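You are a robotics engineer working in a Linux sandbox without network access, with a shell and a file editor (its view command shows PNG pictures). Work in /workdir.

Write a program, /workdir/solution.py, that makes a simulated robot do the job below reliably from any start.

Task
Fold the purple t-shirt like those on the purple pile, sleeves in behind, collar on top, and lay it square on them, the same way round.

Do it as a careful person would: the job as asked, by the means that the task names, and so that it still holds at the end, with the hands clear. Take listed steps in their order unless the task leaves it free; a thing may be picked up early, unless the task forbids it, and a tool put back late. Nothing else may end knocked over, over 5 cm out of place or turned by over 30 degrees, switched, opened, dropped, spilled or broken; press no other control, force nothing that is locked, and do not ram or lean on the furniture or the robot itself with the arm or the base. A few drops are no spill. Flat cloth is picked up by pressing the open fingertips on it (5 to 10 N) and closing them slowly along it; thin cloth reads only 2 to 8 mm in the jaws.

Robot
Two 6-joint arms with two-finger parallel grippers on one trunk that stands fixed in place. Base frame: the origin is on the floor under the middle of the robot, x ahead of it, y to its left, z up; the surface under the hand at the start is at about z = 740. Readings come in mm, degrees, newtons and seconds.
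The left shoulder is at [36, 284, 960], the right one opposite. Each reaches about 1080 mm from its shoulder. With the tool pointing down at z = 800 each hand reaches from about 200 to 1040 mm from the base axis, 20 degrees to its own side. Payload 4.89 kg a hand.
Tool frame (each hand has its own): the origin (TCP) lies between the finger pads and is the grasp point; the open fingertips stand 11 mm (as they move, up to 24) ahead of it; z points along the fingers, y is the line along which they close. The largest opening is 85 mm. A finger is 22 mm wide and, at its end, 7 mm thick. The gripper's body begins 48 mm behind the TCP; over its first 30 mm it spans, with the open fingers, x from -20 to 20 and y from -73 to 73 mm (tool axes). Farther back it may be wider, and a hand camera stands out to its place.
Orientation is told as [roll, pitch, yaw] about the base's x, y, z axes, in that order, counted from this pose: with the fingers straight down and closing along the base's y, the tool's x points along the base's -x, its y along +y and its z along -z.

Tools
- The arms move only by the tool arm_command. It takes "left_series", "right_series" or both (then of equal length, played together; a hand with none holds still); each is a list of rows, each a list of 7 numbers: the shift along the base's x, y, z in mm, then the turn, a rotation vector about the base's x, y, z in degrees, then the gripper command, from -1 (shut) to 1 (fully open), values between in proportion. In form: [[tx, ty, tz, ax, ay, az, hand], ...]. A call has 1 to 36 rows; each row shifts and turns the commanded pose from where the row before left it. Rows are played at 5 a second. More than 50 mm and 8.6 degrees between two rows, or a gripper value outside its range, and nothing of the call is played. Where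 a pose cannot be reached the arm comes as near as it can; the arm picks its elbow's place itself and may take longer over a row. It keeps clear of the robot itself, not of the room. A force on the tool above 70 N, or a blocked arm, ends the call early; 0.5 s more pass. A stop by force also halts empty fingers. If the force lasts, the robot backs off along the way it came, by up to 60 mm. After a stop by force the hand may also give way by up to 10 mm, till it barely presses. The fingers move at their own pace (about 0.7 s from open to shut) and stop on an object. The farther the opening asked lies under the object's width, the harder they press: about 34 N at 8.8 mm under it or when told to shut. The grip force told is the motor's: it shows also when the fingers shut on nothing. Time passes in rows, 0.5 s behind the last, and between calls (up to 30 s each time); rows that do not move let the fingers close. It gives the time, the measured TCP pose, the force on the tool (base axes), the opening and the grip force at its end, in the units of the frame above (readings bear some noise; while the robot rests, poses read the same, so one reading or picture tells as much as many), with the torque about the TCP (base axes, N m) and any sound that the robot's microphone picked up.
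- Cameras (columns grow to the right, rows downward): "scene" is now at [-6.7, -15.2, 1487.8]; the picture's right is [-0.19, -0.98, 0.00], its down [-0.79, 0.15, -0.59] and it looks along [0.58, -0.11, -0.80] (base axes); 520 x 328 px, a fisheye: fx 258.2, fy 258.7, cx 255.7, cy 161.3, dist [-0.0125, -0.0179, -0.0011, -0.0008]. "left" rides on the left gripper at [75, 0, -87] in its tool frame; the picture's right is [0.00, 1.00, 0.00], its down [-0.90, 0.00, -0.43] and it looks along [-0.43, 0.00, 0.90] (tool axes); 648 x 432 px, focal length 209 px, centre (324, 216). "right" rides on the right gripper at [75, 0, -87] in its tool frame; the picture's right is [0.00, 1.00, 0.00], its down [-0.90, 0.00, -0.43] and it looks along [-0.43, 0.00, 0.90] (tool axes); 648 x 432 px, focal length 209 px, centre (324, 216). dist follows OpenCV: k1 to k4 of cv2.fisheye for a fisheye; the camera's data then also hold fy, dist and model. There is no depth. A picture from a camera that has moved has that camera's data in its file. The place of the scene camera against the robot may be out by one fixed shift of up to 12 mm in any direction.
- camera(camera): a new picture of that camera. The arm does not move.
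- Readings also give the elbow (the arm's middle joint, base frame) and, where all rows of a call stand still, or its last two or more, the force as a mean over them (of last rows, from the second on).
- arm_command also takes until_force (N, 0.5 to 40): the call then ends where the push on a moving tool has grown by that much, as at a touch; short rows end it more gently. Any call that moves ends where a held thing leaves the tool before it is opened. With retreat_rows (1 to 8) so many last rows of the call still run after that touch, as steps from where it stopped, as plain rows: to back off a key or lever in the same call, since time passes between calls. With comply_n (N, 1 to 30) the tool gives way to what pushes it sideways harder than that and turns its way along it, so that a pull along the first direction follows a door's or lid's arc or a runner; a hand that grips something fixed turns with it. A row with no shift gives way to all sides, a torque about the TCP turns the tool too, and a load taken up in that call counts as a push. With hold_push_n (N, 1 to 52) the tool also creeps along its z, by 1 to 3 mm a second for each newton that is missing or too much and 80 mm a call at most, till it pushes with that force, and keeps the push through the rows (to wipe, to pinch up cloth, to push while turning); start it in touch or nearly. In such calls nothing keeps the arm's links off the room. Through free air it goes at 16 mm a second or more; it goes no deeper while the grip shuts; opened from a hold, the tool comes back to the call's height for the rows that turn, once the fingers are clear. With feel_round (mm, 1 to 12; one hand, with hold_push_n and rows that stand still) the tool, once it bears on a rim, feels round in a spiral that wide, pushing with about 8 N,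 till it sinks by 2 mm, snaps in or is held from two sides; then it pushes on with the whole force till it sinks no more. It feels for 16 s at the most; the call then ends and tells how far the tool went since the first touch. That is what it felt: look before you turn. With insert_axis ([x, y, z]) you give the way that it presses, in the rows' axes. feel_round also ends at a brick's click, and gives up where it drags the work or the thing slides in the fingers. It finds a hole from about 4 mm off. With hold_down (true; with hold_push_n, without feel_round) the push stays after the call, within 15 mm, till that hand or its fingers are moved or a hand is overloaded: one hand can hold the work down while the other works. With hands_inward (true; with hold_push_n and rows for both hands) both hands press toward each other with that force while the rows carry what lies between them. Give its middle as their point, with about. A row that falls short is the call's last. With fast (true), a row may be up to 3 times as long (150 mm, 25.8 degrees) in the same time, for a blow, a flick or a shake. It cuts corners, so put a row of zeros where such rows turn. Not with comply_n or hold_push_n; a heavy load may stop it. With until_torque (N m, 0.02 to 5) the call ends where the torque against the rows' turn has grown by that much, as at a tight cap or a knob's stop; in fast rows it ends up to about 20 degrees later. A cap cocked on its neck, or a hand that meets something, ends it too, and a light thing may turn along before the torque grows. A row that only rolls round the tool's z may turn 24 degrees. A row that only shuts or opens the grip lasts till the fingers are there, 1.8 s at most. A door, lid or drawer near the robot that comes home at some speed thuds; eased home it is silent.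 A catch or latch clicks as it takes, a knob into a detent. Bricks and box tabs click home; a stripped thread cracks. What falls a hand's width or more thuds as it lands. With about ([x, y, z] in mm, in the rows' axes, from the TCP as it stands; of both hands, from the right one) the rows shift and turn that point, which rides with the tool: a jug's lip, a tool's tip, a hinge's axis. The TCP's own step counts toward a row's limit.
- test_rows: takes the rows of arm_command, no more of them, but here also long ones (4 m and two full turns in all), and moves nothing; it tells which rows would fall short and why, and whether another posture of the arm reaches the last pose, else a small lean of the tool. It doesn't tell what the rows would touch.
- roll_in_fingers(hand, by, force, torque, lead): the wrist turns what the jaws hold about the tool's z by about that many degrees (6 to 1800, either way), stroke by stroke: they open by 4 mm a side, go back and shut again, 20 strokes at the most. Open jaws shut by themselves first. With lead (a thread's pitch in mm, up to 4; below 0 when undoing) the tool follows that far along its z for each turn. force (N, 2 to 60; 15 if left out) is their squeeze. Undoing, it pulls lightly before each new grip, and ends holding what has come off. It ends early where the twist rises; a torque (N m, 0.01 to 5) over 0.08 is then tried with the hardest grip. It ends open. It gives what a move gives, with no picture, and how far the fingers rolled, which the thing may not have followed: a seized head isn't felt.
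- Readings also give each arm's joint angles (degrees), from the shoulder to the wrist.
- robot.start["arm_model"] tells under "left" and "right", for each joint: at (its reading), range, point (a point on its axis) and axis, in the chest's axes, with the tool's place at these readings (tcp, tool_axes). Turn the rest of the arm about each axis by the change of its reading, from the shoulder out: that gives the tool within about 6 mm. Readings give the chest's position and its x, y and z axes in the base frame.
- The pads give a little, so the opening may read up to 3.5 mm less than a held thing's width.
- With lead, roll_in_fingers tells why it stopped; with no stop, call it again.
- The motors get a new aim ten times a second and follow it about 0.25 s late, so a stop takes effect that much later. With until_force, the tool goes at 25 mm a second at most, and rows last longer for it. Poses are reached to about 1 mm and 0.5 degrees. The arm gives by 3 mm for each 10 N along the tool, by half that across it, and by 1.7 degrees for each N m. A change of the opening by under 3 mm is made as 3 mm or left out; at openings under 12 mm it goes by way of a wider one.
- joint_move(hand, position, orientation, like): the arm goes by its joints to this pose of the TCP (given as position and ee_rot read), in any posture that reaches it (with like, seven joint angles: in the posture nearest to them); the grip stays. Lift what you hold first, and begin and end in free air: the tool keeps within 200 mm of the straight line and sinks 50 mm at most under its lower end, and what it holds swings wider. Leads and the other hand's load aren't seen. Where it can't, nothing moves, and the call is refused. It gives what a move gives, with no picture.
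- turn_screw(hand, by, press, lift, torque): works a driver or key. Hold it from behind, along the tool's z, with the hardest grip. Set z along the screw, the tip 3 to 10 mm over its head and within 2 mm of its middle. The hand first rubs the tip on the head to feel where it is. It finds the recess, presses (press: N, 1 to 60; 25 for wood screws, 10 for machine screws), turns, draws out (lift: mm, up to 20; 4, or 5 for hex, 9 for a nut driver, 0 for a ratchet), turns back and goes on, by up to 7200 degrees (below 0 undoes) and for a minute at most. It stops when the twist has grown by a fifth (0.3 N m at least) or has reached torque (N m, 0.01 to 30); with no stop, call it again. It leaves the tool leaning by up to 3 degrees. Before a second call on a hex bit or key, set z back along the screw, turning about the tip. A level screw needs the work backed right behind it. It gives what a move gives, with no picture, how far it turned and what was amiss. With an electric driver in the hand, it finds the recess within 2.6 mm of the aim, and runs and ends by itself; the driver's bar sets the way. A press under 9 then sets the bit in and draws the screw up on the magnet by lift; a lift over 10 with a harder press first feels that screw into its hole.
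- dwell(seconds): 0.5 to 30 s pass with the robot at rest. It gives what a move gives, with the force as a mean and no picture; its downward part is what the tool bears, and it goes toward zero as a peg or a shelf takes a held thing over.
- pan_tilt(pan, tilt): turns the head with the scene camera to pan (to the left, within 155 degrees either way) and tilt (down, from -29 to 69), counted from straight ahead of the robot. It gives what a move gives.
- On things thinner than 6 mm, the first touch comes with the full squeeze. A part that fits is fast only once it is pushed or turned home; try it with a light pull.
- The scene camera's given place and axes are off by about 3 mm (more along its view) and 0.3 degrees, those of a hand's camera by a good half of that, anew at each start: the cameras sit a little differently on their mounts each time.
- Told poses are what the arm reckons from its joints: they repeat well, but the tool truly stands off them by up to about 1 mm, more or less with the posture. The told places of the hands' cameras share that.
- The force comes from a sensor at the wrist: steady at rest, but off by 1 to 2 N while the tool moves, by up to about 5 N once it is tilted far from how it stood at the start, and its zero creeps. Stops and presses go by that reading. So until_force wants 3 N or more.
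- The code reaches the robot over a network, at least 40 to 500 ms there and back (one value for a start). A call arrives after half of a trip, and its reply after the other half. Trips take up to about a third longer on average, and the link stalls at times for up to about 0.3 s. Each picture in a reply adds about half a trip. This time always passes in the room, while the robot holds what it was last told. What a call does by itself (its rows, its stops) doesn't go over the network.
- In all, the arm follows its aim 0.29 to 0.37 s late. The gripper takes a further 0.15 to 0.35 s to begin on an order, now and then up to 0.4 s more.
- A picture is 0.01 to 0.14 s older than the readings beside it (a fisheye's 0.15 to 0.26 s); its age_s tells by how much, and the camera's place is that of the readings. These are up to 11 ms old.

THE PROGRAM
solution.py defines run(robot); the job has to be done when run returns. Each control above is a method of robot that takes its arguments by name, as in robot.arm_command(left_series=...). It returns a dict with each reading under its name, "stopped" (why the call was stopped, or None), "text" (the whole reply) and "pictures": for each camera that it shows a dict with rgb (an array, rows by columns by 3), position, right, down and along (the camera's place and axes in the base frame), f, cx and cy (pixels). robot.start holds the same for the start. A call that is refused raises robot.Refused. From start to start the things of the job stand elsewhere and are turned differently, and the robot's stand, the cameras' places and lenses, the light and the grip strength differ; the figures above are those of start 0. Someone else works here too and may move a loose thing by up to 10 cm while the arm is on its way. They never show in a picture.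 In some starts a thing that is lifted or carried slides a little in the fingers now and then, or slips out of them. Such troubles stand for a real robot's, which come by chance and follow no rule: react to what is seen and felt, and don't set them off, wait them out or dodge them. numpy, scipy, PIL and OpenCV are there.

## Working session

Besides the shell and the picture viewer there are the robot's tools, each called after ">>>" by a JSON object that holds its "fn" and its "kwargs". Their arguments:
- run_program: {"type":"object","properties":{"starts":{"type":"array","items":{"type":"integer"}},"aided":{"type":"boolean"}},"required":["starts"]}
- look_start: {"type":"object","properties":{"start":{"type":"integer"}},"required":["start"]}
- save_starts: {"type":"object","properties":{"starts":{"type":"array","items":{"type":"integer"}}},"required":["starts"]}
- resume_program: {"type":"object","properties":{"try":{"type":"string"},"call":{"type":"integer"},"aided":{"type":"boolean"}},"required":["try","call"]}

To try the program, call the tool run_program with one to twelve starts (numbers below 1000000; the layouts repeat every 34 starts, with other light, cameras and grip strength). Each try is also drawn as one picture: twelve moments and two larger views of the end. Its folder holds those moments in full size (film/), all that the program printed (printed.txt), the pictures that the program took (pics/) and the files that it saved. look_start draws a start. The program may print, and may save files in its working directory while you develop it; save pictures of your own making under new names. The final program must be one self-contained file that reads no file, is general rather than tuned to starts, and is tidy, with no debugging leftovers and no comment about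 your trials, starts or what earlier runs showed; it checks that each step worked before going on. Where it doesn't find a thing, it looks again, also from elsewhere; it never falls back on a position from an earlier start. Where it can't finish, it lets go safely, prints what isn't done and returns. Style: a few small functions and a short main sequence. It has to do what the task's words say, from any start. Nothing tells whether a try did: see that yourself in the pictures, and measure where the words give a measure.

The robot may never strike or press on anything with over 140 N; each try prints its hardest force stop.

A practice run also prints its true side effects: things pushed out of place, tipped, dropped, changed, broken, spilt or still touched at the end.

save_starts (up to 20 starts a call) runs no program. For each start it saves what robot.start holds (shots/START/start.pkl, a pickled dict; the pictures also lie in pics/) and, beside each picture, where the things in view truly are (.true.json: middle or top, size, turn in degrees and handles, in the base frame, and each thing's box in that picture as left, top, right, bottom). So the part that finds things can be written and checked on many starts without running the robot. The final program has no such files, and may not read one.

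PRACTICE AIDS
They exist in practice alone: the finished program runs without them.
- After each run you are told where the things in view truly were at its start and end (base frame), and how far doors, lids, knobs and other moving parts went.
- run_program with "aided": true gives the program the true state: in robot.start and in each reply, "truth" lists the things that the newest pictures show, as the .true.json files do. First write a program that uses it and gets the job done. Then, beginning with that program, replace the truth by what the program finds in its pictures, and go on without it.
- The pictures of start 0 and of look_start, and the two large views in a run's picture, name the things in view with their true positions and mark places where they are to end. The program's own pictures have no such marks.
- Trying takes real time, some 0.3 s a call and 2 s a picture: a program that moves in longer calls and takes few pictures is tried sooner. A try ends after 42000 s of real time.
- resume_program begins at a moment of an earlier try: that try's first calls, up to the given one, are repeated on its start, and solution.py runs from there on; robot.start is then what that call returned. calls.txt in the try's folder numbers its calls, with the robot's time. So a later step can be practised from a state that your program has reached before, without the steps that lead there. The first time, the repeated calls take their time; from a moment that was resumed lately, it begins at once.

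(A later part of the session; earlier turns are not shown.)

```bash
cd /workdir; cat src/d_arms.py src/e_plan.py
```

```text
# ---------------------------------------------------------------- the arms

SIDE = {"left": 1, "right": -1}
BASE = {hand: np.array([60.0, 420.0 * side]) for hand, side in SIDE.items()}
SHOULDER_Z, UPPER_ARM, FOREARM, WRIST_OFFSET, HAND_LENGTH, FINGERTIP = 960.0, 425.0, 392.0, 134.0, 264.0, 22.0
ARM_SPAN = (170.0, 803.0)
UPRIGHT_REACH = 895.0
FULL_REACH = 1035.0


class Pose(namedtuple("Pose", "point yaw lean opening")):
    """Where the fingertips are, the hand's turn, the way it leans (degrees along x and y), the jaws' opening."""

    def rotation(self):
        return (Rotation.from_rotvec([self.lean[1], -self.lean[0], 0], degrees=True)
                * Rotation.from_euler("z", self.yaw, degrees=True))

    def pointing(self):
        angle = np.radians(np.linalg.norm(self.lean))
        return np.append(unit(self.lean) * np.sin(angle), -np.cos(angle))

    def tcp(self):
        return self.point - FINGERTIP * self.pointing()

    def blend(self, other, part):
        return Pose(*(a + (b - a) * part for a, b in zip(self[:3], other[:3])), other.opening)

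    def shifted(self, x=0.0, y=0.0, z=0.0):
        return self._replace(point=self.point + (x, y, z))


def arm_heading(hand, point):
    """The direction of the upright plane in which the arm lies when its wrist is over the point."""
    offset = point[:2] - BASE[hand]
    return bearing(offset) + SIDE[hand] * np.degrees(np.arcsin(WRIST_OFFSET / max(np.linalg.norm(offset), 140)))


def arm_span(hand, pose):
    """How far the forearm's end has to be from the shoulder for this pose."""
    pointing = pose.pointing()
    wrist = pose.point - HAND_LENGTH * pointing
    outward = along(arm_heading(hand, wrist))
    wrist = wrist - 100 * unit(np.cross(pointing, np.append(across(outward), 0)))
    return np.hypot(max((wrist[:2] - BASE[hand]) @ outward, 0), wrist[2] - SHOULDER_Z)


def reaching(hand, spot, height, yaw, opening=0.0, lean=(0, 0), outward=None):
    """The pose at that height over the table, leaning otherwise than asked only where the arm's length needs it."""
    point = np.append(spot, TABLE_Z + height)
    heading = arm_heading(hand, point)
    asked = Pose(point, heading + np.clip(yaw - heading, -160, 160), np.asarray(lean, float), opening)
    most = np.interp(height, [0, 150], [40, 70]) * np.sign(arm_span(hand, asked) - ARM_SPAN[0])
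    utmost = asked._replace(lean=most * along(heading if outward is None else outward))
    poses = (asked.blend(utmost, part) for part in np.linspace(0, 1, 36))
    return next((pose for pose in poses if ARM_SPAN[0] <= arm_span(hand, pose) <= ARM_SPAN[1]), utmost)


def pinching(hand, grip, others, turn):
    """Both fingertips on the table, the camera away from the other hand, the wrist free for the turn to come."""
    heading = arm_heading(hand, grip.spot)
    distance = np.linalg.norm(grip.spot - BASE[hand])
    liked, freedom = heading, np.interp(distance, [UPRIGHT_REACH, FULL_REACH], [60, 10])
    if distance < UPRIGHT_REACH:
        inward = sum(200 * unit(other - grip.spot) / np.linalg.norm(other - grip.spot) for other in others)
        away = np.clip(wrap(bearing(along(heading) + 2 * inward) - heading), -60, 60)
        liked, freedom = heading + (away if abs(turn) < 30 else np.clip(-turn / 2, -70, 70)), 90
    yaw = liked + np.clip(wrap(bearing(grip.inward) + 90 - liked, 180), -freedom, freedom)
    pose = reaching(hand, grip.spot, 0, yaw, grip.opening, grip.dip * grip.inward, outward=yaw)
    return pose.shifted(z=11 * np.sin(np.radians(np.linalg.norm(pose.lean))))


def swing(left, right):
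    """How far the line through both hands is turned from lying square in front of the robot."""
    return wrap(bearing(left - right) - 90)


def between(start, end, part):
    """The hands' poses part of the way along; two hands swing round each other instead of cutting the corner."""
    poses = {hand: start[hand].blend(end[hand], part) for hand in start}
    if len(poses) == 2:
        first, now, last = ([p[hand].point[:2] for hand in HANDS] for p in (start, poses, end))
        angle, distance = (np.interp(part, [0, 1], values) for values in
                           zip(*((swing(*pair), np.linalg.norm(np.subtract(*pair))) for pair in (first, last))))
        missing = distance * along(angle + 90) - np.subtract(*now)
        poses = {hand: pose.shifted(*SIDE[hand] * missing / 2) for hand, pose in poses.items()}
    return poses


def rows_between(start, end, step):
    """The fewest rows that take the hands from start to end by at most step mm a row."""
    for count in itertools.count(1):
        path = [between(start, end, i / count) for i in range(count + 1)]
        rows = {hand: np.array([[*(b.tcp() - a.tcp()), *(b.rotation() * a.rotation().inv()).as_rotvec(degrees=True),
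                                 b.opening / 42.5 - 1] for a, b in itertools.pairwise(p[hand] for p in path)])
                for hand in start}
        every = np.vstack(list(rows.values()))
        turn = max(abs(end[hand].yaw - start[hand].yaw) for hand in start) / count
        if np.linalg.norm(every[:, :3], axis=1).max() <= step and max(turn, *np.linalg.norm(every[:, 3:6], axis=1)) <= 8:
            return rows


class Arms:
    """Moves the two hands through poses and keeps track of where they are."""

    def __init__(self, robot):
        self.robot = robot
        self.pan = None
        self.let_go_at = []
        self.pose = {}
        for hand in HANDS:
            opening = robot.start[hand + "_opening"]
            self.pose[hand] = Pose(None, 0.0, None, min(opening, 85.0) if opening > 15 else 0.0)
        self.read(robot.start)

    def read(self, reply):
        self.reply = reply
        for hand, last in self.pose.items():
            rotation = Rotation.from_euler("xyz", reply[hand + "_ee_rot"], degrees=True)
            pointing = rotation.apply([0, 0, -1])
            lean = unit(pointing[:2]) * np.degrees(np.arccos(min(1.0, -pointing[2])))
            upright = Rotation.from_rotvec([lean[1], -lean[0], 0], degrees=True).inv() * rotation
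            point = reply[hand + "_position"] + FINGERTIP * pointing
            heading = arm_heading(hand, point)
            yaw = heading + wrap(upright.as_rotvec(degrees=True)[2] - heading)
            self.pose[hand] = Pose(point, yaw, lean, last.opening)

    def play(self, series, **options):
        """Sends rows for the hands named; tells whether all of them were played."""
        for first in range(0, len(next(iter(series.values()))), 36):
            part = {hand + "_series": np.array(rows[first:first + 36], float).tolist() for hand, rows in series.items()}
            self.read(self.robot.arm_command(**part, **options))
            for hand in series:
                self.pose[hand] = self.pose[hand]._replace(opening=(part[hand + "_series"][-1][6] + 1) * 42.5)
            if self.reply["stopped"]:
                return False
        return True

    def move(self, *stops, step=48.0, **options):
        """Takes the hands through the stops, each a pose for one or both of them."""
        at = {hand: self.pose[hand] for hand in HANDS if any(hand in stop for stop in stops)}
        legs = []
        for stop in stops:
            legs.append(rows_between(at, {**at, **stop}, step))
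            at.update(stop)
        played = self.play({hand: np.vstack([leg[hand] for leg in legs]) for hand in at}, **options)
        return played and all(np.linalg.norm(self.pose[hand].point - pose.point) < 25 for hand, pose in at.items())

    def jaws(self, openings, **options):
        """Rows that stand still, one for each of a hand's openings."""
        return self.play({hand: [[0] * 6 + [mm / 42.5 - 1] for mm in series] for hand, series in openings.items()}, **options)

    def to(self, spots, height, turn=0.0, lean=(0, 0)):
        """A stop with the hands over these spots at one height or one each, their jaws as they are."""
        return {hand: reaching(hand, spot, level, self.pose[hand].yaw + turn, self.pose[hand].opening, lean)
                for (hand, spot), level in zip(spots.items(), np.broadcast_to(height, len(spots)))}

    def spots(self, hands=HANDS):
        return {hand: self.pose[hand].point[:2] for hand in hands}

    def turn_to(self, spots):
        """The turn of the line through both hands when they go to these spots."""
        return swing(spots["left"], spots["right"]) - swing(*self.spots().values())

    def holding(self, least=0.6):
        return [hand for hand in HANDS if self.pose[hand].opening == 0 and self.reply[hand + "_opening"] > least]

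    def held_near(self, point):
        """Whether a hand last let go of the cloth about here."""
        return any(np.linalg.norm(point - spot) < 60 for spot in self.let_go_at)

    def face(self, spot):
        """Turns the head to the spot, unless it is well in view already."""
        if abs(self.pan - bearing(spot)) > 20:
            self.turn_head(bearing(spot))

    def turn_head(self, pan):
        self.pan = float(pan)
        self.robot.pan_tilt(pan=self.pan, tilt=47)

    def picture(self, camera):
        return self.robot.camera(camera=camera)["pictures"][camera]



# ---------------------------------------------------------------- where to work

TOO_AWKWARD = 8.0
FOLD_LINE = 102.0
CORNER = 82.0
SLIDES = (0, 75, 150, 225, 300)
GIRTH = np.array([105, 105, 145, 100, 55, 55, 60, 60], np.float32)


def strain(hand, spots, reach=FULL_REACH):
    """How awkward it is for the hand to reach the spots: nothing when near, a lot when it cannot."""
    distance = np.linalg.norm(spots - BASE[hand], axis=-1)
    return ((np.maximum(distance - reach + 160, 0) / 160) ** 2 + np.maximum(distance - reach, 0) / 2
            + np.maximum(330 - distance, 0) / 20)


def skeleton(hand, spots, height):
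    """Points along the arm, from the shoulder to the gripper, with the hand over the spots."""
    offset = ((spots - BASE[hand]) @ (1, 1j)).astype(np.complex64)
    distance = np.maximum(np.abs(offset), 250)
    outward = offset / distance * np.exp(1j * SIDE[hand] * np.arcsin(WRIST_OFFSET / distance))
    tip = np.sqrt(distance ** 2 - WRIST_OFFSET ** 2) + 1j * np.float32(TABLE_Z + height - SHOULDER_Z)
    wrist = tip - 100 + 1j * np.float32(HAND_LENGTH)
    span = np.minimum(np.abs(wrist), ARM_SPAN[1])
    wrist = wrist / np.abs(wrist) * span
    elbow = UPPER_ARM * wrist / span * np.exp(1j * np.arccos((UPPER_ARM ** 2 + span ** 2 - FOREARM ** 2) / (2 * UPPER_ARM * span)))
    in_plane = np.stack([elbow / 3, elbow * 2 / 3, elbow, (elbow + wrist) / 2, wrist, wrist, wrist + 100, (wrist + 100 + tip) / 2], -1)
    inward = np.float32([1, 1, 1, 0, 0, 1, 1, 1]) * WRIST_OFFSET * SIDE[hand]
    return np.complex64(BASE[hand] @ (1, 1j)) + outward[..., None] * (in_plane.real - 1j * inward), in_plane.imag


def clearance(left, right, height=0):
    """The gap between the arms with their hands over these spots."""
    (a, a_up), (b, b_up) = skeleton("left", left, height), skeleton("right", right, height)
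    gaps = np.hypot(np.abs(a[..., None] - b[..., None, :]), a_up[..., None] - b_up[..., None, :])
    return (gaps - GIRTH[:, None] - GIRTH).min((-1, -2))


def tightness(gap):
    return (np.maximum(25 - gap, 0) / 25) ** 2 + np.maximum(-gap, 0) / 2


def pair_strain(left, right, height=0, reach=FULL_REACH):
    """How awkward it is for both hands at once, which also have to keep clear of each other's arms."""
    gap = np.minimum(clearance(left, right, height), clearance(left, right, max(height, 180)) + 15)
    return strain("left", left, reach) + strain("right", right, reach) + tightness(gap)


def either_way(first, second):
    return np.minimum(pair_strain(first, second), pair_strain(second, first))


def hands_for(first, second):
    """The hands that take two spots, shared out the easier way."""
    return HANDS if pair_strain(first, second) <= pair_strain(second, first) else HANDS[::-1]


class Bench:
    """The table and the pile on it."""

    def __init__(self, table, pile):
        self.table, self.planned_for = table, None
        away = np.sign(table.own(pile.centre)[0]), np.sign(table.own((0, 0))[1])
        self.room = Box(table.place(np.multiply(away, 1000)), table.heading, table.length + 2000, table.width + 2000)
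        own = np.mgrid[-table.length / 2:table.length / 2:25, -table.width / 2:table.width / 2:25]
        spots = table.place(own.reshape(2, -1).T)
        self.spots = spots[np.minimum(strain("left", spots), strain("right", spots)) < 30]
        self.note_pile(pile)

    def note_pile(self, pile):
        """Takes in where the pile was seen, if it was, and plans anew when it has been moved."""
        self.pile = pile or self.pile
        if self.planned_for is None or np.linalg.norm(self.pile.centre - self.planned_for) > 30:
            self.planned_for = self.pile.centre
            self.plans = {(hand, side): self.plan_folds(hand, side) for hand in HANDS for side in (1, -1)}

    def near_wall(self, *spots):
        """The cost of hands over the spots, as walls may stand behind the table and at the end away from the pile."""
        return sum(np.maximum(self.room.outside(spot) + 135, 0) / 2 for spot in spots)

    def crowding(self, spots):
        """The cost of cloth lying at the spots: nothing when well on the table and clear of the pile."""
        from_edge, from_pile = np.minimum(-self.table.outside(spots), -self.room.outside(spots) - 70), self.pile.outside(spots)
        return ((np.clip(70 - np.minimum(from_edge, from_pile - 25), 0, 70) / 40) ** 2
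                + np.maximum(-from_edge, 0) / 6 + np.maximum(25 - from_pile, 0) / 2 + np.maximum(-from_pile, 0))

    def cover(self, at, lengthwise, crosswise):
        """The cost of cloth covering a rectangle of own coordinates."""
        ticks = (np.linspace(low, high, int(abs(high - low) / 70) + 2) for low, high in (lengthwise, crosswise))
        return self.crowding(np.array([at(a, b) for a, b in itertools.product(*ticks)])).max(0)

    def best(self, headings, cost):
        """The least cost and its frame; cost gets a heading and a function that places own coordinates."""
        found = []
        for heading in headings:
            costs = cost(heading, lambda *own: Box(self.spots, heading).place(own))
            found.append((costs.min(), Box(self.spots[costs.argmin()], heading)))
        return min(found, key=lambda entry: entry[0])

    def halving(self, at, slide):
        """The cost of sliding a strip along itself, collar first, and folding it in half there."""
        def corners(lengthwise, height=0):
            pair = at(lengthwise, -CORNER), at(lengthwise, CORNER)
            return pair_strain(*pair, height) + self.near_wall(*pair)
        return (corners(440) + corners(425 + slide, 75) + 2 * corners(25 + slide) + slide / 200
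                + self.cover(at, (slide, slide + 235), (-FOLD_LINE, FOLD_LINE)))

    def plan_folds(self, shoulder_hand, side):
        """Where to lay the shirt face down, that side still open, so that all further folds are within reach."""
        def cost(heading, at):
            def pair(upper, lower):
                return (at(upper[0], upper[1] * side), at(lower[0], lower[1] * side))[::SIDE[shoulder_hand]]

            def ends(upper, lower, height=0):
                return pair_strain(*pair(upper, lower), height) + self.near_wall(*pair(upper, lower))
            return (ends((435, 260), (16, 260), 350) + ends((435, -FOLD_LINE), (16, -FOLD_LINE))
                    + tightness(clearance(*pair((435, -FOLD_LINE - 115), (16, -FOLD_LINE - 115)), 30))
                    + ends((345, 240), (22, 155)) + ends((350, -10), (22, 65))
                    + np.min([self.halving(at, slide) for slide in SLIDES[::2]], 0)
                    + self.cover(at, (0, 465), (-FOLD_LINE * side, 169 * side)) + self.cover(at, (265, 360), (210 * side, 256 * side))
                    + (wrap(heading + 180 - self.pile.heading) / 120) ** 2)
        return self.best(180 - SIDE[shoulder_hand] * np.arange(0, 81, 10), cost)

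    def drawback(self, shoulder_hand, sides=(1, -1)):
        """How much worse than need be the folding goes with the shoulder in that hand."""
        return min(self.plans[shoulder_hand, side][0] for side in sides) - min(cost for cost, _ in self.plans.values())

    def side_strain(self, shoulder, hem):
        """How awkward it is to take a side of the shirt by its two ends and to go on from there."""
        return np.minimum(pair_strain(shoulder, hem) + self.drawback("left"), pair_strain(hem, shoulder) + self.drawback("right"))
```

```bash
cd /workdir; cat src/f_steps.py src/g_spread.py dev/tail.py dev/mk.py dev/sub.py
```

```text
# ---------------------------------------------------------------- looking

def survey(arms):
    """Finds the table and the pile, turning the head until it has."""
    pictures = list(arms.robot.start["pictures"].values())
    for pan in (0, -40, 40):
        arms.turn_head(pan)
        pictures.insert(0, arms.picture("scene"))
        table = find_table(pictures)
        pile = next(filter(None, (find_pile(picture, np.array([600.0, 0.0]), 800) for picture in pictures)), None)
        if table and pile:
            return Bench(table, pile)
        stand_back(arms, HANDS)
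    raise GiveUp("the table or the pile was not found")


def stand_back(arms, hands):
    arms.move({hand: reaching(hand, BASE[hand] + (380, 30 * SIDE[hand]), 420, 0, 85) for hand in hands})


def locate(arms, bench):
    """Roughly where the loose shirt lies, as the head's camera sees it."""
    grid = Grid((800, 0), 900, 5.0)
    free = (bench.pile.outside(grid.points) > 40) & (bench.table.outside(grid.points) < 0)
    for pan in (None, -40, 40):
        if pan:
            stand_back(arms, HANDS)
            arms.turn_head(pan)
        cloth, _ = cloth_masks(grid.view(arms.picture("scene"), TABLE_Z + 15), grid.step)
        for part in blobs(cloth & free, 6000 / grid.step ** 2):
            return grid.points[part].mean(0)
    raise GiveUp("the loose shirt was not found")


def overhead(hand, spot, height):
    """The pose from which the hand's camera looks down on the spot and on what lies inward of it."""
    offset = spot - BASE[hand]
    spot = BASE[hand] + unit(offset) * np.clip(np.linalg.norm(offset), 330, 870)
    return reaching(hand, spot, height, -90 * SIDE[hand], 85)


def pictures_from_above(arms, centre):
    arms.move({hand: overhead(hand, centre + (0, 130 * SIDE[hand]), 430) for hand in HANDS})
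    return [arms.picture(hand) for hand in HANDS]


def look(arms, bench, centre, thickness=4):
    """The loose shirt from above, with both hands' cameras."""
    for _ in range(4):
        pictures = pictures_from_above(arms, centre)
        bench.note_pile(find_pile(arms.picture("scene"), bench.pile.centre, 150))
        sight = sight_of(pictures, bench, centre, thickness)
        if sight and abs(sight.centre[1] - centre[1]) < 120:
            return sight
        centre = sight.centre if sight else locate(arms, bench)
    raise GiveUp("the loose shirt was not found")


def print_faces_robot(arms, bench):
    """Whether the head's camera sees the print on the shirt that hangs between the hands."""
    picture = arms.picture("scene")
    below = (arms.pose["left"].point + arms.pose["right"].point) / 2 - (0, 0, 170)
    pixel = project(picture, below[None])[0, ::-1]
    purple = is_purple(picture["rgb"])
    parts = blobs(morph(purple, cv2.MORPH_OPEN, 1), 300)
    if not parts:
        raise Trouble("no shirt hangs between the hands")
    shirt = min(parts, key=lambda part: np.linalg.norm(np.argwhere(part) - pixel, axis=1).min())
    redness, _, brightness = colours(picture["rgb"])
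    pale = np.uint8((redness < np.median(redness[shirt]) - 0.15) & (brightness > np.median(brightness[shirt]) + 0.4))
    pile = project(picture, np.column_stack([bench.pile.corners(), [TABLE_Z + PILE_HEIGHT] * 4]))
    if np.abs(pile).max() < 1000:
        cv2.fillConvexPoly(pale, np.int32(pile), 0)
    count = (pale & ~purple & ndimage.binary_fill_holes(morph(shirt, cv2.MORPH_CLOSE, 4))).sum()
    say("print pixels", count)
    return count > 50


# ---------------------------------------------------------------- handling cloth

def pinch(arms, grips, thickness=6.0, push=7, turn=0.0):
    """Presses open fingertips on the cloth and closes them."""
    poses = {hand: pinching(hand, grip, [grips[other].spot for other in grips if other != hand], turn)
             for hand, grip in grips.items()}
    above = {hand: reaching(hand, pose.point[:2], 120, pose.yaw, pose.opening) for hand, pose in poses.items()}
    if not arms.move(above, {hand: pose.shifted(z=thickness + 2) for hand, pose in poses.items()}):
        raise Trouble("the hands were stopped on their way to the cloth")
    arms.jaws({hand: [grip.opening] * 3 + [0] for hand, grip in grips.items()}, hold_push_n=push, insert_axis=[0, 0, -1])
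    if set(grips) - set(arms.holding(1.0)):
        raise Missed("a pinch missed the cloth")


def carry(arms, *stops, **options):
    """A move with cloth in the hands, which has to be there still at its end."""
    held = arms.holding()
    if not arms.move(*stops, **options) or arms.holding() != held:
        raise Trouble("the cloth slipped, or a hand was stopped")


def release(arms, hands, opening=34.0, brush=None):
    """Opens the jaws and lifts the fingers out of the cloth, either along themselves or brushing it flat that way."""
    arms.let_go_at = list(arms.spots(hands).values())
    arms.jaws({hand: [opening] for hand in hands})
    back = {hand: arms.pose[hand].shifted(*(-35 * arms.pose[hand].pointing() if brush is None else (*brush, 14))) for hand in hands}
    arms.move(back, {hand: reaching(hand, pose.point[:2], pose.point[2] - TABLE_Z + 80, pose.yaw, opening)
                     for hand, pose in back.items()})


def lay_strip(arms, bench, hand, lift=250):
    """Hangs the shirt from one hand and lays it out in a line, both ends within reach."""
    def cost(heading, at):
        return (strain(hand, at(0, 0)) + strain(hand, at(500, 0), 930) + either_way(at(0, 0), at(480, 0))
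                + bench.cover(at, (0, 500), (-90, 90)) + bench.near_wall(at(0, 0), at(500, 0)))
    _, frame = bench.best(range(0, 360, 20), cost)
    carry(arms, arms.to(arms.spots([hand]), max(lift, arms.pose[hand].point[2] - TABLE_Z)),
          *(arms.to({hand: frame.place((a, 0))}, height) for a, height in ((500, 590), (60, 60), (0, 15))))
    release(arms, [hand])
    return frame.place((250, 0))


def let_go(arms, bench):
    """Puts down whatever is still held after a step has failed, and lifts the hands."""
    for _ in range(3):
        held = arms.holding()
        aloft = [hand for hand in held if arms.pose[hand].point[2] > TABLE_Z + 100]
        try:
            if len(aloft) == 1:
                free = [hand for hand in HANDS if hand not in aloft]
                release(arms, free)
                stand_back(arms, free)
                lay_strip(arms, bench, aloft[0])
            else:
                if aloft:
                    carry(arms, arms.to(arms.spots(), 70))
                release(arms, HANDS)
            return
        except Trouble:
            continue
    release(arms, HANDS)




# ---------------------------------------------------------------- spreading

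# How the shirt hangs when taken at two places: its depth, and how far it stands out beside the hands.
Hang = namedtuple("Hang", "depth margin")
BY_SHOULDERS, BY_SIDE, BY_HEM, BY_ANY = Hang(455, 110), Hang(400, 50), Hang(490, 90), Hang(510, 40)


def landmark(arms, sight, frame, wanted, beyond, side):
    """The point of the outline that stands for a point of the pattern, and how doubtful it is."""
    point = sight.nearest(frame.place(np.multiply(beyond, (1, side))))
    gap = np.linalg.norm(point - frame.place(np.multiply(wanted, (1, side))))
    rumpled = sight.creases(Box(point, 0, 120, 120))
    return point, gap / 25 + 4 * rumpled + 3 * (arms.held_near(point) and (gap > 18 or rumpled > 0.3))


def known_holds(arms, sight, frame):
    """Holds by the shoulders and the hem's corners, each with its doubt."""
    shoulders = [landmark(arms, sight, frame, V["shoulder"], V["shoulder"], side) for side in (1, -1)]
    corners = [landmark(arms, sight, frame, HEM_CORNER, (-45, 215), side) for side in (1, -1)]
    for hang, extra, pair in ((BY_SHOULDERS, 0, shoulders), (BY_HEM, 1.5, corners),
                              *((BY_SIDE, 1.5, pair) for pair in zip(shoulders, corners))):
        points, doubts = zip(*pair)
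        yield extra + sum(doubts) + 4 * all(map(arms.held_near, points)), hang, points


def blind_holds(arms, sight):
    """Holds for a shape that tells little: a wad by its ends, else a long edge that was not held last."""
    if sight.area < 55000:
        distances = np.linalg.norm(sight.outline[:, None] - sight.outline, axis=-1)
        yield 8, BY_ANY, sight.outline[list(np.unravel_index(distances.argmax(), distances.shape))]
    corners = cv2.approxPolyDP(cv2.convexHull(np.float32(sight.outline)), 28, True)[:, 0].astype(float)
    for points in zip(corners, np.roll(corners, 1, 0)):
        yield 13 - min(np.linalg.norm(np.subtract(*points)), 400) / 100 + 2 * sum(map(arms.held_near, points)) ** 2, BY_ANY, points


def holds(arms, bench, sight, frame):
    """The ways to hang the shirt by two points of its outline that are within reach, the most promising first."""
    candidates = list(blind_holds(arms, sight))
    if sight.area > 70000 and (sight.chest or sight.support(frame) > 560):
        candidates += known_holds(arms, sight, frame)
    found = []
    for (doubt, hang, points), hands in itertools.product(candidates, (HANDS, HANDS[::-1])):
        grips = {hand: sight.grip(point, V["open_s"] if hang is BY_SHOULDERS else 40) for hand, point in zip(hands, points)}
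        left, right = (grips[hand].spot for hand in HANDS)
        if pair_strain(left, right) + bench.near_wall(left, right) / 2 < TOO_AWKWARD and np.linalg.norm(left - right) > 175:
            onward = min(bench.drawback(hands[0]), 6) if hang is BY_SIDE else 0
            found.append((doubt + pair_strain(left, right) / 4 + abs(swing(left, right)) / 300 + onward, hang, grips))
    found.sort(key=lambda entry: entry[0])
    say("holds", [(round(d, 1), h.depth) for d, h, _ in found[:5]])
    return [entry[1:] for entry in found]


def hang_up(arms, bench, height):
    """Lifts the shirt in front of the head's camera and draws it just taut; gives the distance of the hands."""
    width = np.linalg.norm(np.subtract(*arms.spots().values()))
    _, frame = bench.best(range(-15, 16, 15), lambda heading, at: (
        pair_strain(at(0, 230), at(0, -230), height, 980) + bench.cover(at, (-60, 60), (-230, 230))
        + (np.linalg.norm(at(0, 0) - (620, 100), axis=-1) / 200) ** 2))
    close, wide = ({hand: frame.place((0, SIDE[hand] * distance / 2)) for hand in HANDS} for distance in (width - 15, 620))
    carry(arms, arms.to(arms.spots(), 150), arms.to(close, height, arms.turn_to(close)))
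    arms.face(frame.centre)
    arms.move(arms.to(wide, height), step=12, until_force=3.5)
    if len(arms.holding()) < 2:
        raise Trouble("the cloth slipped")
    return np.linalg.norm(np.subtract(*arms.spots().values())) - 8


def next_strain(bench, hang, at, side):
    """How awkward the next hold is likely to be once the shirt is laid out."""
    if hang is BY_SIDE:
        return pair_strain(at(255, 210 * side), at(255, -210 * side))
    if hang is BY_SHOULDERS:
        return np.mean([np.minimum(bench.side_strain(at(0, FOLD_LINE * edge), at(430, FOLD_LINE * edge)), 12) for edge in (1, -1)], 0)
    return pair_strain(at(420, 150 * side), at(420, -150 * side))


def plan_lay(bench, hang, width, side):
    """Where to lay the hanging shirt, and the cost of that; side 1 trails it away from the robot."""
    half, start = width / 2, hang.depth + 10

    def cost(heading, at):
        first, last = ((at(a, side * half), at(a, -side * half)) for a in (start, 0))
        return (pair_strain(*first, start, 1000) + pair_strain(*last) + bench.near_wall(*first, *last)
                + bench.cover(at, (0, min(hang.depth, 460)), (-half - hang.margin, half + hang.margin))
                + np.minimum(next_strain(bench, hang, at, side), 12))
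    return bench.best(90 * (1 - side) + np.arange(-75, 76, 15), cost)


def lay_out(arms, bench, hang, width):
    """Lays the hanging shirt down, trailing behind the hands, face up if there is room for that."""
    half, start = width / 2, hang.depth + 10
    face_up = -1 if print_faces_robot(arms, bench) else 1
    plans = {side: plan_lay(bench, hang, width, side) for side in (1, -1)}
    side = min(plans, key=lambda side: plans[side][0] + 12 * (side != face_up))
    least, frame = plans[side]
    say("lay", round(least, 1), frame, side, face_up, width)
    path = [({hand: frame.place((a, side * SIDE[hand] * half)) for hand in HANDS}, height)
            for a, height in ((start, start + 30), (start, start + 30), (60, 35), (0, 10))]
    turn = arms.turn_to(path[0][0])
    carry(arms, *(arms.to(spots, height, turn) for spots, height in path), step=45)
    release(arms, HANDS)
    return frame.place((220, 0))


def spread_once(arms, bench, sight, frame, passed_over):
    """Takes the shirt up and lays it out more open than it was, passing over so many holds; gives where it then lies."""
    for hang, grips in holds(arms, bench, sight, frame)[passed_over:]:
        pinch(arms, grips, turn=-swing(*(grips[hand].spot for hand in HANDS)))
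        return lay_out(arms, bench, hang, hang_up(arms, bench, hang.depth + 50))
    hand, point = min(itertools.product(HANDS, sight.outline[::4]), key=lambda entry: strain(*entry) + bench.near_wall(entry[1]))
    stand_back(arms, [other for other in HANDS if other != hand])
    pinch(arms, {hand: sight.grip(point)})
    return lay_strip(arms, bench, hand)


import os, time
V = dict(cap=3900, brush=0, rel3=24, shoulder=(448, 112), open_s=30, tries=14, relax=[2, 4], slack1=6, first_tol=24, width=(196, 210), back2=(10, 4), tilt2=30, strip_tol=45, in3=0, dip3=0, land3=40, tilt3=25, packet_tol=50, open4=60, dip4=0, land4=0, tilt4=20, rel4=30, redo=1)
T0 = [None]
def late(limit): return T0[0] is not None and time.time() - T0[0] > limit
OUT = [None]
def say(*a):
    if OUT[0]: print('==', *a, file=OUT[0], flush=True)
class Log:
    def __init__(s,r):
        s.r=r; s.start=r.start; s.Refused=r.Refused; s.t0=time.time(); s.n=0; s.last=None; s.note(r.start,'start')
    def note(s,o,tag):
        T=[t for t in o.get('truth') or [] if t['name']=='purple t-shirt']; P=[t for t in o.get('truth') or [] if t['name'].startswith('folded')]
        f=lambda v:' '.join('%.0f'%x for x in v); p=lambda *a:print(*a,file=OUT[0],flush=True)
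        if 'clock' not in o: p('#%d %s'%(s.n,tag)); return o
        p('#%d %s t=%.1f real=%.0f'%(s.n,tag,o['clock'],time.time()-s.t0),*['%s(%s|%s|F %s|o %.1f)'%(h[0],f(o[h+'_position']),f(o[h+'_ee_rot']),f(o[h+'_contact_force']),o[h+'_opening']) for h in HANDS],(o['stopped'] or '')[:120])
        for line in o.get('text','').split('\n'):
            if 'short' in line or 'could not' in line or 'sound' in line: p('     !',line[:200])
        if T:
            t=' '.join(['     T',' | '.join(f(c) for c in T[0].get('own_corners',[])),'N',f(T[0].get('neck',[])),str({k:v for k,v in T[0].items() if k not in('name','own_corners','neck','box')})])
            if t!=s.last: p(t)
            s.last=t
        if P and tag.startswith(('start','camera s')): p('     P',[(q['centre'],q['yaw']+90) for q in P])
        return o
    def __getattr__(s,k):
        def call(**kw):
            s.n+=1
            return s.note(getattr(s.r,k)(**kw),k[:6]+' '+(kw.get('camera') or ''))
        return call
run_plain = run
def extra(arms,bench):
    for k in range(2):
        if V['redo'] or not V.get('relay'): return
        sight = sight_of(pictures_from_above(arms, bench.pile.centre), bench, bench.pile.centre, PILE_HEIGHT + 12, on_pile=True)
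        if not sight or not sight.chest: return
        V.update(open4={54:66,66:44,44:54}[V['open4']],tilt4={20:0,0:-20,-20:20}[V['tilt4']]); say('RELAY',V['open4'],V['tilt4'])
        try: move_packet(arms,sight,sight.box(bench.pile.heading,*PACKET_SIZE),PILE_HEIGHT,bench.pile)
        except Trouble as t: say('TROUBLE',t); release(arms,HANDS); return
        say('END',faults_on_pile(arms,bench))
def variants(sid):
    n=int(sid.split('start')[-1]) if 'start' in sid else 0
    if n in (102,111,122,133): V.update(land3=30,open4=52,brush=32,rel3=30,rel4=36)
    if n in (106,127): V.update(land3=30,open4=52)
def run(robot):
    OUT[0] = open('log.txt', 'w'); np.set_printoptions(suppress=True, precision=1, linewidth=200, legacy='1.25'); T0[0] = time.time()
    variants(os.getcwd()); say(V)
    run_plain(Log(robot))
import sys,glob,os
def source(tail=None,only=None):
    s=''.join(open(f).read() for f in sorted(glob.glob('/workdir/src/*.py')) if not only or os.path.basename(f)[0] in only)
    return s+(open(tail).read() if tail else '')
def module(tail=None,only=None):
    import types,linecache
    m=types.ModuleType('sol'); src=source(tail,only); name='<sol %s %s>'%(tail,only); linecache.cache[name]=(len(src),None,src.splitlines(True),name); exec(compile(src,name,'exec'),m.__dict__); return m
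if __name__=='__main__':
    open('/workdir/solution.py','w').write(source(sys.argv[1] if len(sys.argv)>1 else None))
def sub(f,*pairs):
    f='/workdir/'+f; s=open(f).read()
    for a,b in zip(pairs[::2],pairs[1::2]):
        assert s.count(a)==1,(f,a,s.count(a)); s=s.replace(a,b)
    open(f,'w').write(s)
def swap(f,start,end,new):
    f='/workdir/'+f; s=open(f).read(); i=s.index(start); j=s.index(end,i+1) if end else len(s)
    open(f,'w').write(s[:i]+new+s[j:])
```

```bash
cd /workdir; for d in runs/015* runs/016*; do echo "--- $d"; grep -a '^== ' $d/log.txt | grep -av 'holds\|print pixels\|^== {' | tail -22 | cut -c1-200; done
```

```text
--- runs/015_start24
== LOOK 0 area 150943.75 print 4768.75 support 1041 Box(centre=array([359.1,  52. ]), heading=360.69930872565976, length=0, width=0)
== side 1 [0.  0.  0.2 0.  0.5 0. ]
== side -1 [0.2 0.  0.2 0.  0.1 0. ]
== plan 0.2343034409854552 Box(centre=array([783., 210.]), heading=200, length=0, width=0) 1 ['right', 'left']
== hem reads 3.1
== crease -0.013 -116 bent 1.0
== second: middle 101.0 neck [460. 101.] 0.87 seam 248 hem -9 tip [358. 246.]
== grips ('right', 'left') [351. 132.  13.  34.] [ 344. -115.   13.  -15.]
== strip Box(centre=array([567.6, 148.3]), heading=198.00070164074367, length=464.84666736085325, width=195.18490006355424) out 13.0 off [229.9   1.5] widths [206. 200. 199. 195. 192.]
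== slide 0 0.13665909140700183 {'left': 455.23944254600116, 'right': 462.7790578029546}
== hem 10.52064156497921 [-103.1   99.2]
== faults: moon [-47.   4.] turn 3 out 6 creases 0.044
== packet Box(centre=array([674.3, 183.7]), heading=380.1560674261348, length=214.3101687898641, width=203.17472691349005) []
== pile Box(centre=array([ 536. , -359.5]), heading=356.4177048245162, length=211.28687943383943, width=193.67149802554616)
== corners {'left': array([104.6,  82. ]), 'right': array([113., -82.])}
== faults: moon [-59.  -5.] turn 2 out 11 creases 0.043
== END []
--- runs/016_start102
== LOOK 0 area 33856.25 print 662.5 support 270 Box(centre=array([900.4,  36.2]), heading=167.54241055289904, length=0, width=0)
== lay 0.0 Box(centre=array([797.3,  -4.1]), heading=150, length=0, width=0) -1 -1 286.00193842494724
== LOOK 1 area 110418.75 print 5006.25 support 361 Box(centre=array([574.5, 267.6]), heading=-57.42079973148531, length=0, width=0)
== lay 0.0 Box(centre=array([370.8, 217.9]), heading=-15, length=0, width=0) 1 1 257.4287779951271
== LOOK 2 area 149506.25 print 5300.0 support 787 Box(centre=array([349. , 252.3]), heading=329.55149422027137, length=0, width=0)
== side 1 [0.  0.2 0.7 0.7 0.3 0.1]
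== side -1 [0.  0.5 0.9 0.7 0.8 0.1]
== plan 0.5269205714253333 Box(centre=array([745.2, 295.5]), heading=210, length=0, width=0) 1 ['right', 'left']
== hem reads 2.7
== crease 0.024 -111 bent 1.7
== second: middle 82.0 neck [452.  82.] 0.83 seam 279 hem 30 tip [352. 242.]
== grips ('right', 'left') [341. 115.  52.  72.] [ 338. -103.   52.  -53.]
== strip Box(centre=array([545.6, 187.8]), heading=210.56097682129817, length=462.6320949658247, width=196.15668552539321) out 9.0 off [226.    1.5] widths [192. 206. 200. 195. 196.]
== slide 75 0.37714945401343825 {'left': 451.9938822444173, 'right': 450.47709568648185}
== hem 7.01173280908348 [-101.5   99.5]
== faults: moon [-71.  27.] turn -10 out 11 creases 0.11
== packet Box(centre=array([584. , 208.8]), heading=389.20683366154924, length=212.0697964960923, width=212.60814054654455) ['its collar is not in the middle']
== pile Box(centre=array([ 501.3, -317.7]), heading=12.182852624756581, length=213.81546290193, width=196.15879668306272)
== corners {'left': array([114.1,  82. ]), 'right': array([ 97.7, -82. ])}
== faults: moon [-83.  18.] turn -7 out 28 creases 0.049
== END ['a part sticks out']
--- runs/016_start106
== side -1 [0.  0.  0.3 0.6 2.2 0.3]
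== plan 0.7851174132932139 Box(centre=array([711., 405.]), heading=220, length=0, width=0) 1 ['right', 'left']
== TROUBLE a pinch missed the cloth
== LOOK 4 area 157693.75 print 4075.0 support 1140 Box(centre=array([433.1, 361.2]), heading=321.55295208226516, length=0, width=0)
== side 1 [0.  0.  0.4 0.3 0.1 0.4]
== side -1 [0.  0.  0.2 0.3 2.5 0.4]
== plan 0.7851174132932139 Box(centre=array([711., 405.]), heading=220, length=0, width=0) 1 ['right', 'left']
== hem reads 3.7
== TROUBLE the cloth slipped, or a hand was stopped
== LOOK 5 area 122306.25 print 0.0 support 543 Box(centre=array([726., 408.]), heading=221.930217849121, length=0, width=0)
== lay 0.0 Box(centre=array([336., 305.]), heading=-30, length=0, width=0) 1 1 228.87116061433443
== LOOK 6 area 108531.25 print 4318.75 support 358 Box(centre=array([288.9, 376.9]), heading=-33.044234548717036, length=0, width=0)
== lay 0.7 Box(centre=array([761., 105.]), heading=150, length=0, width=0) -1 -1 210.83595915290638
== LOOK 7 area 139781.25 print 3537.5 support 767 Box(centre=array([403.3, 355.3]), heading=326.72825763222545, length=0, width=0)
== side 1 [0.2 0.  0.6 0.9 3.8 0.6]
== side -1 [0.  0.  0.3 0.9 1.2 0.6]
== plan 1.1194164746535031 Box(centre=array([836., 355.]), heading=230, length=0, width=0) -1 ['right', 'left']
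== hem reads 2.7
== crease -0.018 112 bent 1.9
== second: middle 102.0 neck [ 458. -102.] 0.89 seam 228 hem 77 tip [ 344. -251.]
== TROUBLE the open side does not lie flat
== LOOK 8 area 122606.25 print 0.0 support 810 Box(centre=array([883.3, 313.6]), heading=221.27555182358392, length=0, width=0)
--- runs/016_start111
== LOOK 0 area 34112.5 print 675.0 support 280 Box(centre=array([833.2, 175. ]), heading=167.61413220852418, length=0, width=0)
== lay 0.0 Box(centre=array([859., 195.]), heading=165, length=0, width=0) -1 -1 295.4577257643091
== LOOK 1 area 118406.25 print 4356.25 support 402 Box(centre=array([570.9, 420.6]), heading=-46.346122251676135, length=0, width=0)
== side 1 [2.1 1.9 2.9 0.2 3.4 0.4]
== side -1 [1.3 1.  1.1 0.2 0.4 0.4]
== lay 0.4 Box(centre=array([384., 320.]), heading=-15, length=0, width=0) 1 1 197.200978098326
== LOOK 2 area 125718.75 print 4843.75 support 475 Box(centre=array([314. , 337.3]), heading=360.5348621438775, length=0, width=0)
== side 1 [0.6 1.5 2.  0.3 2.6 0.3]
== side -1 [1.  0.9 1.2 0.3 0.1 0.3]
== lay 2.6 Box(centre=array([784., 170.]), heading=150, length=0, width=0) -1 -1 229.65060939304757
== LOOK 3 area 145031.25 print 4475.0 support 773 Box(centre=array([453.9, 438. ]), heading=316.4631467122033, length=0, width=0)
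== side 1 [0.  0.  0.6 0.  0.9 0.8]
== side -1 [0.6 0.  0.2 0.  6.7 0.8]
== plan 1.1807848292941696 Box(centre=array([609., 520.]), heading=240, length=0, width=0) 1 ['right', 'left']
== hem reads 4.0
== TROUBLE the cloth slipped, or a hand was stopped
== LOOK 4 area 113950.0 print 0.0 support 623 Box(centre=array([592. , 540.5]), heading=245.06676874501005, length=0, width=0)
== lay 0.0 Box(centre=array([384., 420.]), heading=-15, length=0, width=0) 1 1 423.99065926260647
== LOOK 5 area 136281.25 print 1887.5 support 975 Box(centre=array([541.2, 597.4]), heading=248.7358707256294, length=0, width=0)
== lay 0.0 Box(centre=array([809., 320.]), heading=165, length=0, width=0) -1 -1 439.88109389162094
== LOOK 6 area 153268.75 print 0.0 support 1172 Box(centre=array([724. , 541.8]), heading=261.1363303972245, length=0, width=0)
--- runs/016_start115
== LOOK 2 area 130343.75 print 4837.5 support 618 Box(centre=array([761.3, 206.7]), heading=259.1168184513149, length=0, width=0)
== side 1 [0.  0.  0.2 1.  0.4 0.1]
== side -1 [1.4 0.6 1.  1.  0.3 0.1]
== lay 3.6 Box(centre=array([930.1,  16. ]), heading=135, length=0, width=0) -1 -1 306.1097756068697
== LOOK 3 area 165425.0 print 4706.25 support 995 Box(centre=array([950.2,   0.3]), heading=132.00427606957624, length=0, width=0)
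== side 1 [0.  0.  0.4 0.5 0.  0. ]
== side -1 [0.  0.4 0.1 0.5 0.6 0. ]
== plan 12.157720181268497 Box(centre=array([1015.2, -356. ]), heading=130, length=0, width=0) 1 ['left', 'right']
== hem reads 3.6
== crease 0.051 -127 bent 1.6
== second: middle 91.0 neck [461.  91.] 0.89 seam 237 hem 23 tip [343. 264.]
== grips ('left', 'right') [340. 146.  45.  30.] [ 346. -112.   45.  -11.]
== TROUBLE the hands were stopped on their way to the cloth
== LOOK 4 area 128131.25 print 0.0 support 815 Box(centre=array([1064.9, -328. ]), heading=137.88990710866938, length=0, width=0)
== lay 5.2 Box(centre=array([894.1, -54.4]), heading=120, length=0, width=0) -1 -1 224.05035029628132
== LOOK 5 area 135981.25 print 4806.25 support 615 Box(centre=array([748.1, 329. ]), heading=293.1726124273829, length=0, width=0)
== side 1 [0.7 0.2 0.5 1.8 0.4 0.2]
== side -1 [0.  0.  1.1 1.8 1.6 0.2]
== lay 12.0 Box(centre=array([ 590.4, -423. ]), heading=45, length=0, width=0) 1 1 264.92894126452234
== LOOK 6 area 142993.75 print 3687.5 support 680 Box(centre=array([ 540.7, -426.1]), heading=33.35459414709356, length=0, width=0)
== side 1 [0.  0.6 0.7 1.3 2.4 1.5]
== side -1 [0.3 0.  1.5 1.3 9.5 1.5]
--- runs/016_start118
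== LOOK 1 area 117131.25 print 4518.75 support 477 Box(centre=array([601.6, 478.2]), heading=317.2460745894165, length=0, width=0)
== side 1 [1.8 0.8 2.9 0.2 1.6 0.2]
== side -1 [1.5 0.  1.9 0.2 0.4 0.2]
== lay 1.9 Box(centre=array([513.8, 519. ]), heading=-30, length=0, width=0) 1 1 296.95206965832045
== LOOK 2 area 164331.25 print 5056.25 support 1163 Box(centre=array([486.9, 540.4]), heading=-30.03613455914833, length=0, width=0)
== side 1 [0.  0.  0.7 0.9 0.1 0. ]
== side -1 [0.  0.5 0.5 0.9 0.3 0. ]
== plan 8.074203690298539 Box(centre=array([938.4, 572. ]), heading=240, length=0, width=0) -1 ['right', 'left']
== hem reads 2.4
== hem reads now 4.3
== crease -0.064 122 bent 4.9
== second: middle 105.0 neck [ 443. -105.] 0.93 seam 234 hem 50 tip [ 337. -241.]
== TROUBLE the open side does not lie flat
== LOOK 3 area 119881.25 print 0.0 support 484 Box(centre=array([1012.6,  585.5]), heading=231.85123626065874, length=0, width=0)
== lay 2.1 Box(centre=array([439.3, 443.5]), heading=-15, length=0, width=0) 1 1 413.10511610369304
== LOOK 4 area 143556.25 print 4662.5 support 905 Box(centre=array([559.8, 649.6]), heading=261.58309976529137, length=0, width=0)
== side 1 [0.  0.  0.7 0.3 0.  0. ]
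== side -1 [0.  0.5 2.4 0.3 0.6 0. ]
== plan 2.856827311401782 Box(centre=array([813.3, 596.1]), heading=230, length=0, width=0) 1 ['right', 'left']
== hem reads 4.3
== TROUBLE the cloth slipped, or a hand was stopped
== LOOK 5 area 122875.0 print 0.0 support 845 Box(centre=array([795.2, 612.6]), heading=231.16648978574167, length=0, width=0)
--- runs/016_start122
== lay 6.9 Box(centre=array([896., 241.]), heading=180, length=0, width=0) -1 -1 276.9436912407096
== LOOK 3 area 155937.5 print 4481.25 support 927 Box(centre=array([464.3, 268.7]), heading=-7.937925356714235, length=0, width=0)
== side 1 [0.  0.  0.1 0.7 0.1 0.8]
== side -1 [0.  0.  1.1 0.7 5.8 0.8]
== lay 5.7 Box(centre=array([846., 166.]), heading=180, length=0, width=0) -1 -1 240.12772373013726
== LOOK 4 area 157193.75 print 4662.5 support 922 Box(centre=array([406.2, 160.2]), heading=1.3701440557665683, length=0, width=0)
== side 1 [0.  0.  0.1 0.2 0.7 0.8]
== side -1 [0.  0.  1.1 0.2 6.3 0.8]
== plan 2.1477821236581693 Box(centre=array([746., 466.]), heading=240, length=0, width=0) 1 ['right', 'left']
== hem reads 2.7
== crease -0.018 -116 bent 1.0
== second: middle 113.0 neck [450. 113.] 0.91 seam 247 hem -3 tip [365. 218.]
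== grips ('right', 'left') [356. 109.  19.  26.] [ 338. -121.   19.   -7.]
== strip Box(centre=array([620.7, 283.2]), heading=237.222792542304, length=454.2744986827552, width=200.64004163632094) out 14.0 off [227.5  -1.9] widths [221. 213. 203. 193. 184.]
== slide 150 1.348949392194093 {'left': 449.57214458511635, 'right': 457.57082067283164}
== hem 4.45341715945712 [-107.7  113.7]
== faults: moon [-28.  13.] turn 0 out 4 creases 0.155
== packet Box(centre=array([605. , 255.4]), heading=418.221903603912, length=217.3491966188803, width=219.56558865112035) ['its collar is not in the middle', 'it is not smooth']
== pile Box(centre=array([ 711. , -196.8]), heading=359.73548438200834, length=213.89349819659992, width=196.5512227244291)
== corners {'left': array([108.1,  82. ]), 'right': array([109.8, -82. ])}
== faults: moon [-43.  14.] turn -3 out 12 creases 0.189
== END ['it is not smooth']
--- runs/016_start127
== lay 0.0 Box(centre=array([804.,  24.]), heading=150, length=0, width=0) -1 -1 294.95195689339164
== LOOK 1 area 119418.75 print 4931.25 support 426 Box(centre=array([581. , 294.9]), heading=302.92277161338893, length=0, width=0)
== side 1 [1.7 0.5 3.1 1.  1.4 0.7]
== side -1 [0.9 0.2 2.  1.  5.7 0.7]
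== lay 0.0 Box(centre=array([354., 249.]), heading=-15, length=0, width=0) 1 1 302.85712945988735
== LOOK 2 area 158550.0 print 4937.5 support 1017 Box(centre=array([328.5, 263.1]), heading=343.44575349067145, length=0, width=0)
== side 1 [0.  0.1 0.6 0.6 0.1 0. ]
== side -1 [0.  0.3 0.6 0.6 0.1 0. ]
== plan 1.0558180280549283 Box(centre=array([804., 349.]), heading=230, length=0, width=0) -1 ['right', 'left']
== hem reads 2.6
== crease -0.046 117 bent 2.3
== second: middle 96.0 neck [464. -96.] 0.91 seam 247 hem -5 tip [ 360. -257.]
== grips ('right', 'left') [ 359. -143.   17.  -40.] [348. 116.  17.  21.]
== strip Box(centre=array([679. , 190.8]), heading=228.58620599178437, length=467.90064390760523, width=204.3401120625783) out 13.0 off [234.2  -3.9] widths [198. 208. 204. 211. 212.]
== slide 150 1.0530606242629243 {'left': 454.9780231232753, 'right': 468.2371678541847}
== hem -1.3973641388499205 [-82.8 115.3]
== faults: moon [-60. -19.] turn 18 out 12 creases 0.115
== packet Box(centre=array([682.6, 170.2]), heading=407.4679966768997, length=231.4381095961545, width=208.84369067913178) ['it lies askew']
== pile Box(centre=array([ 369.5, -237.6]), heading=351.9074416941704, length=212.93941209807895, width=194.39891733379628)
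== corners {'left': array([103.9,  82. ]), 'right': array([112.7, -82. ])}
== faults: moon [-66. -18.] turn 10 out 14 creases 0.116
== END []
--- runs/016_start133
== side -1 [1.3 0.  2.2 1.4 4.9 0.7]
== lay 0.4 Box(centre=array([401.9, 127.2]), heading=0, length=0, width=0) 1 1 297.26046641253225
== LOOK 2 area 160443.75 print 4950.0 support 1019 Box(centre=array([366.7, 140.7]), heading=357.85762268016674, length=0, width=0)
== side 1 [0.2 0.2 0.5 0.6 0.  0. ]
== side -1 [0.5 0.1 0.5 0.6 0.2 0. ]
== plan 1.0864166143350853 Box(centre=array([876.3, 254.4]), heading=220, length=0, width=0) -1 ['right', 'left']
== hem reads 2.7
== crease -0.022 108 bent 1.3
== second: middle 105.0 neck [ 463. -105.] 0.93 seam 244 hem -10 tip [ 344. -256.]
== grips ('right', 'left') [ 341. -138.   12.  -23.] [346. 111.  12.   4.]
== strip Box(centre=array([709.7, 119.1]), heading=218.51282933645842, length=466.13228786137313, width=213.96569958214013) out 15.0 off [233.4  -1.6] widths [220. 214. 212. 213. 225.]
== slide 150 0.8176415091052462 {'left': 457.499586124747, 'right': 466.47033188569264}
== missed
== strip Box(centre=array([703.3, 113.8]), heading=218.59351777536557, length=461.47995950787544, width=216.43862220091543) out 15.0 off [241.7  -1.5] widths [223. 217. 215. 217. 228.]
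== slide 150 0.7780689176341136 {'left': 457.3114722761555, 'right': 453.218284905211}
== hem 13.534004955761645 [-111.2  102.4]
== faults: moon [-59. -11.] turn 21 out 7 creases 0.138
== packet Box(centre=array([670.1,  91.2]), heading=399.43827844697404, length=220.50294129637777, width=216.72523360661262) ['it lies askew']
== pile Box(centre=array([ 652.8, -339.7]), heading=352.9287099786038, length=214.5537113292065, width=195.8429523110417)
== corners {'left': array([117.5,  82. ]), 'right': array([103.9, -82. ])}
== faults: moon [-67. -18.] turn 8 out 11 creases 0.16
== END ['it is not smooth']
```

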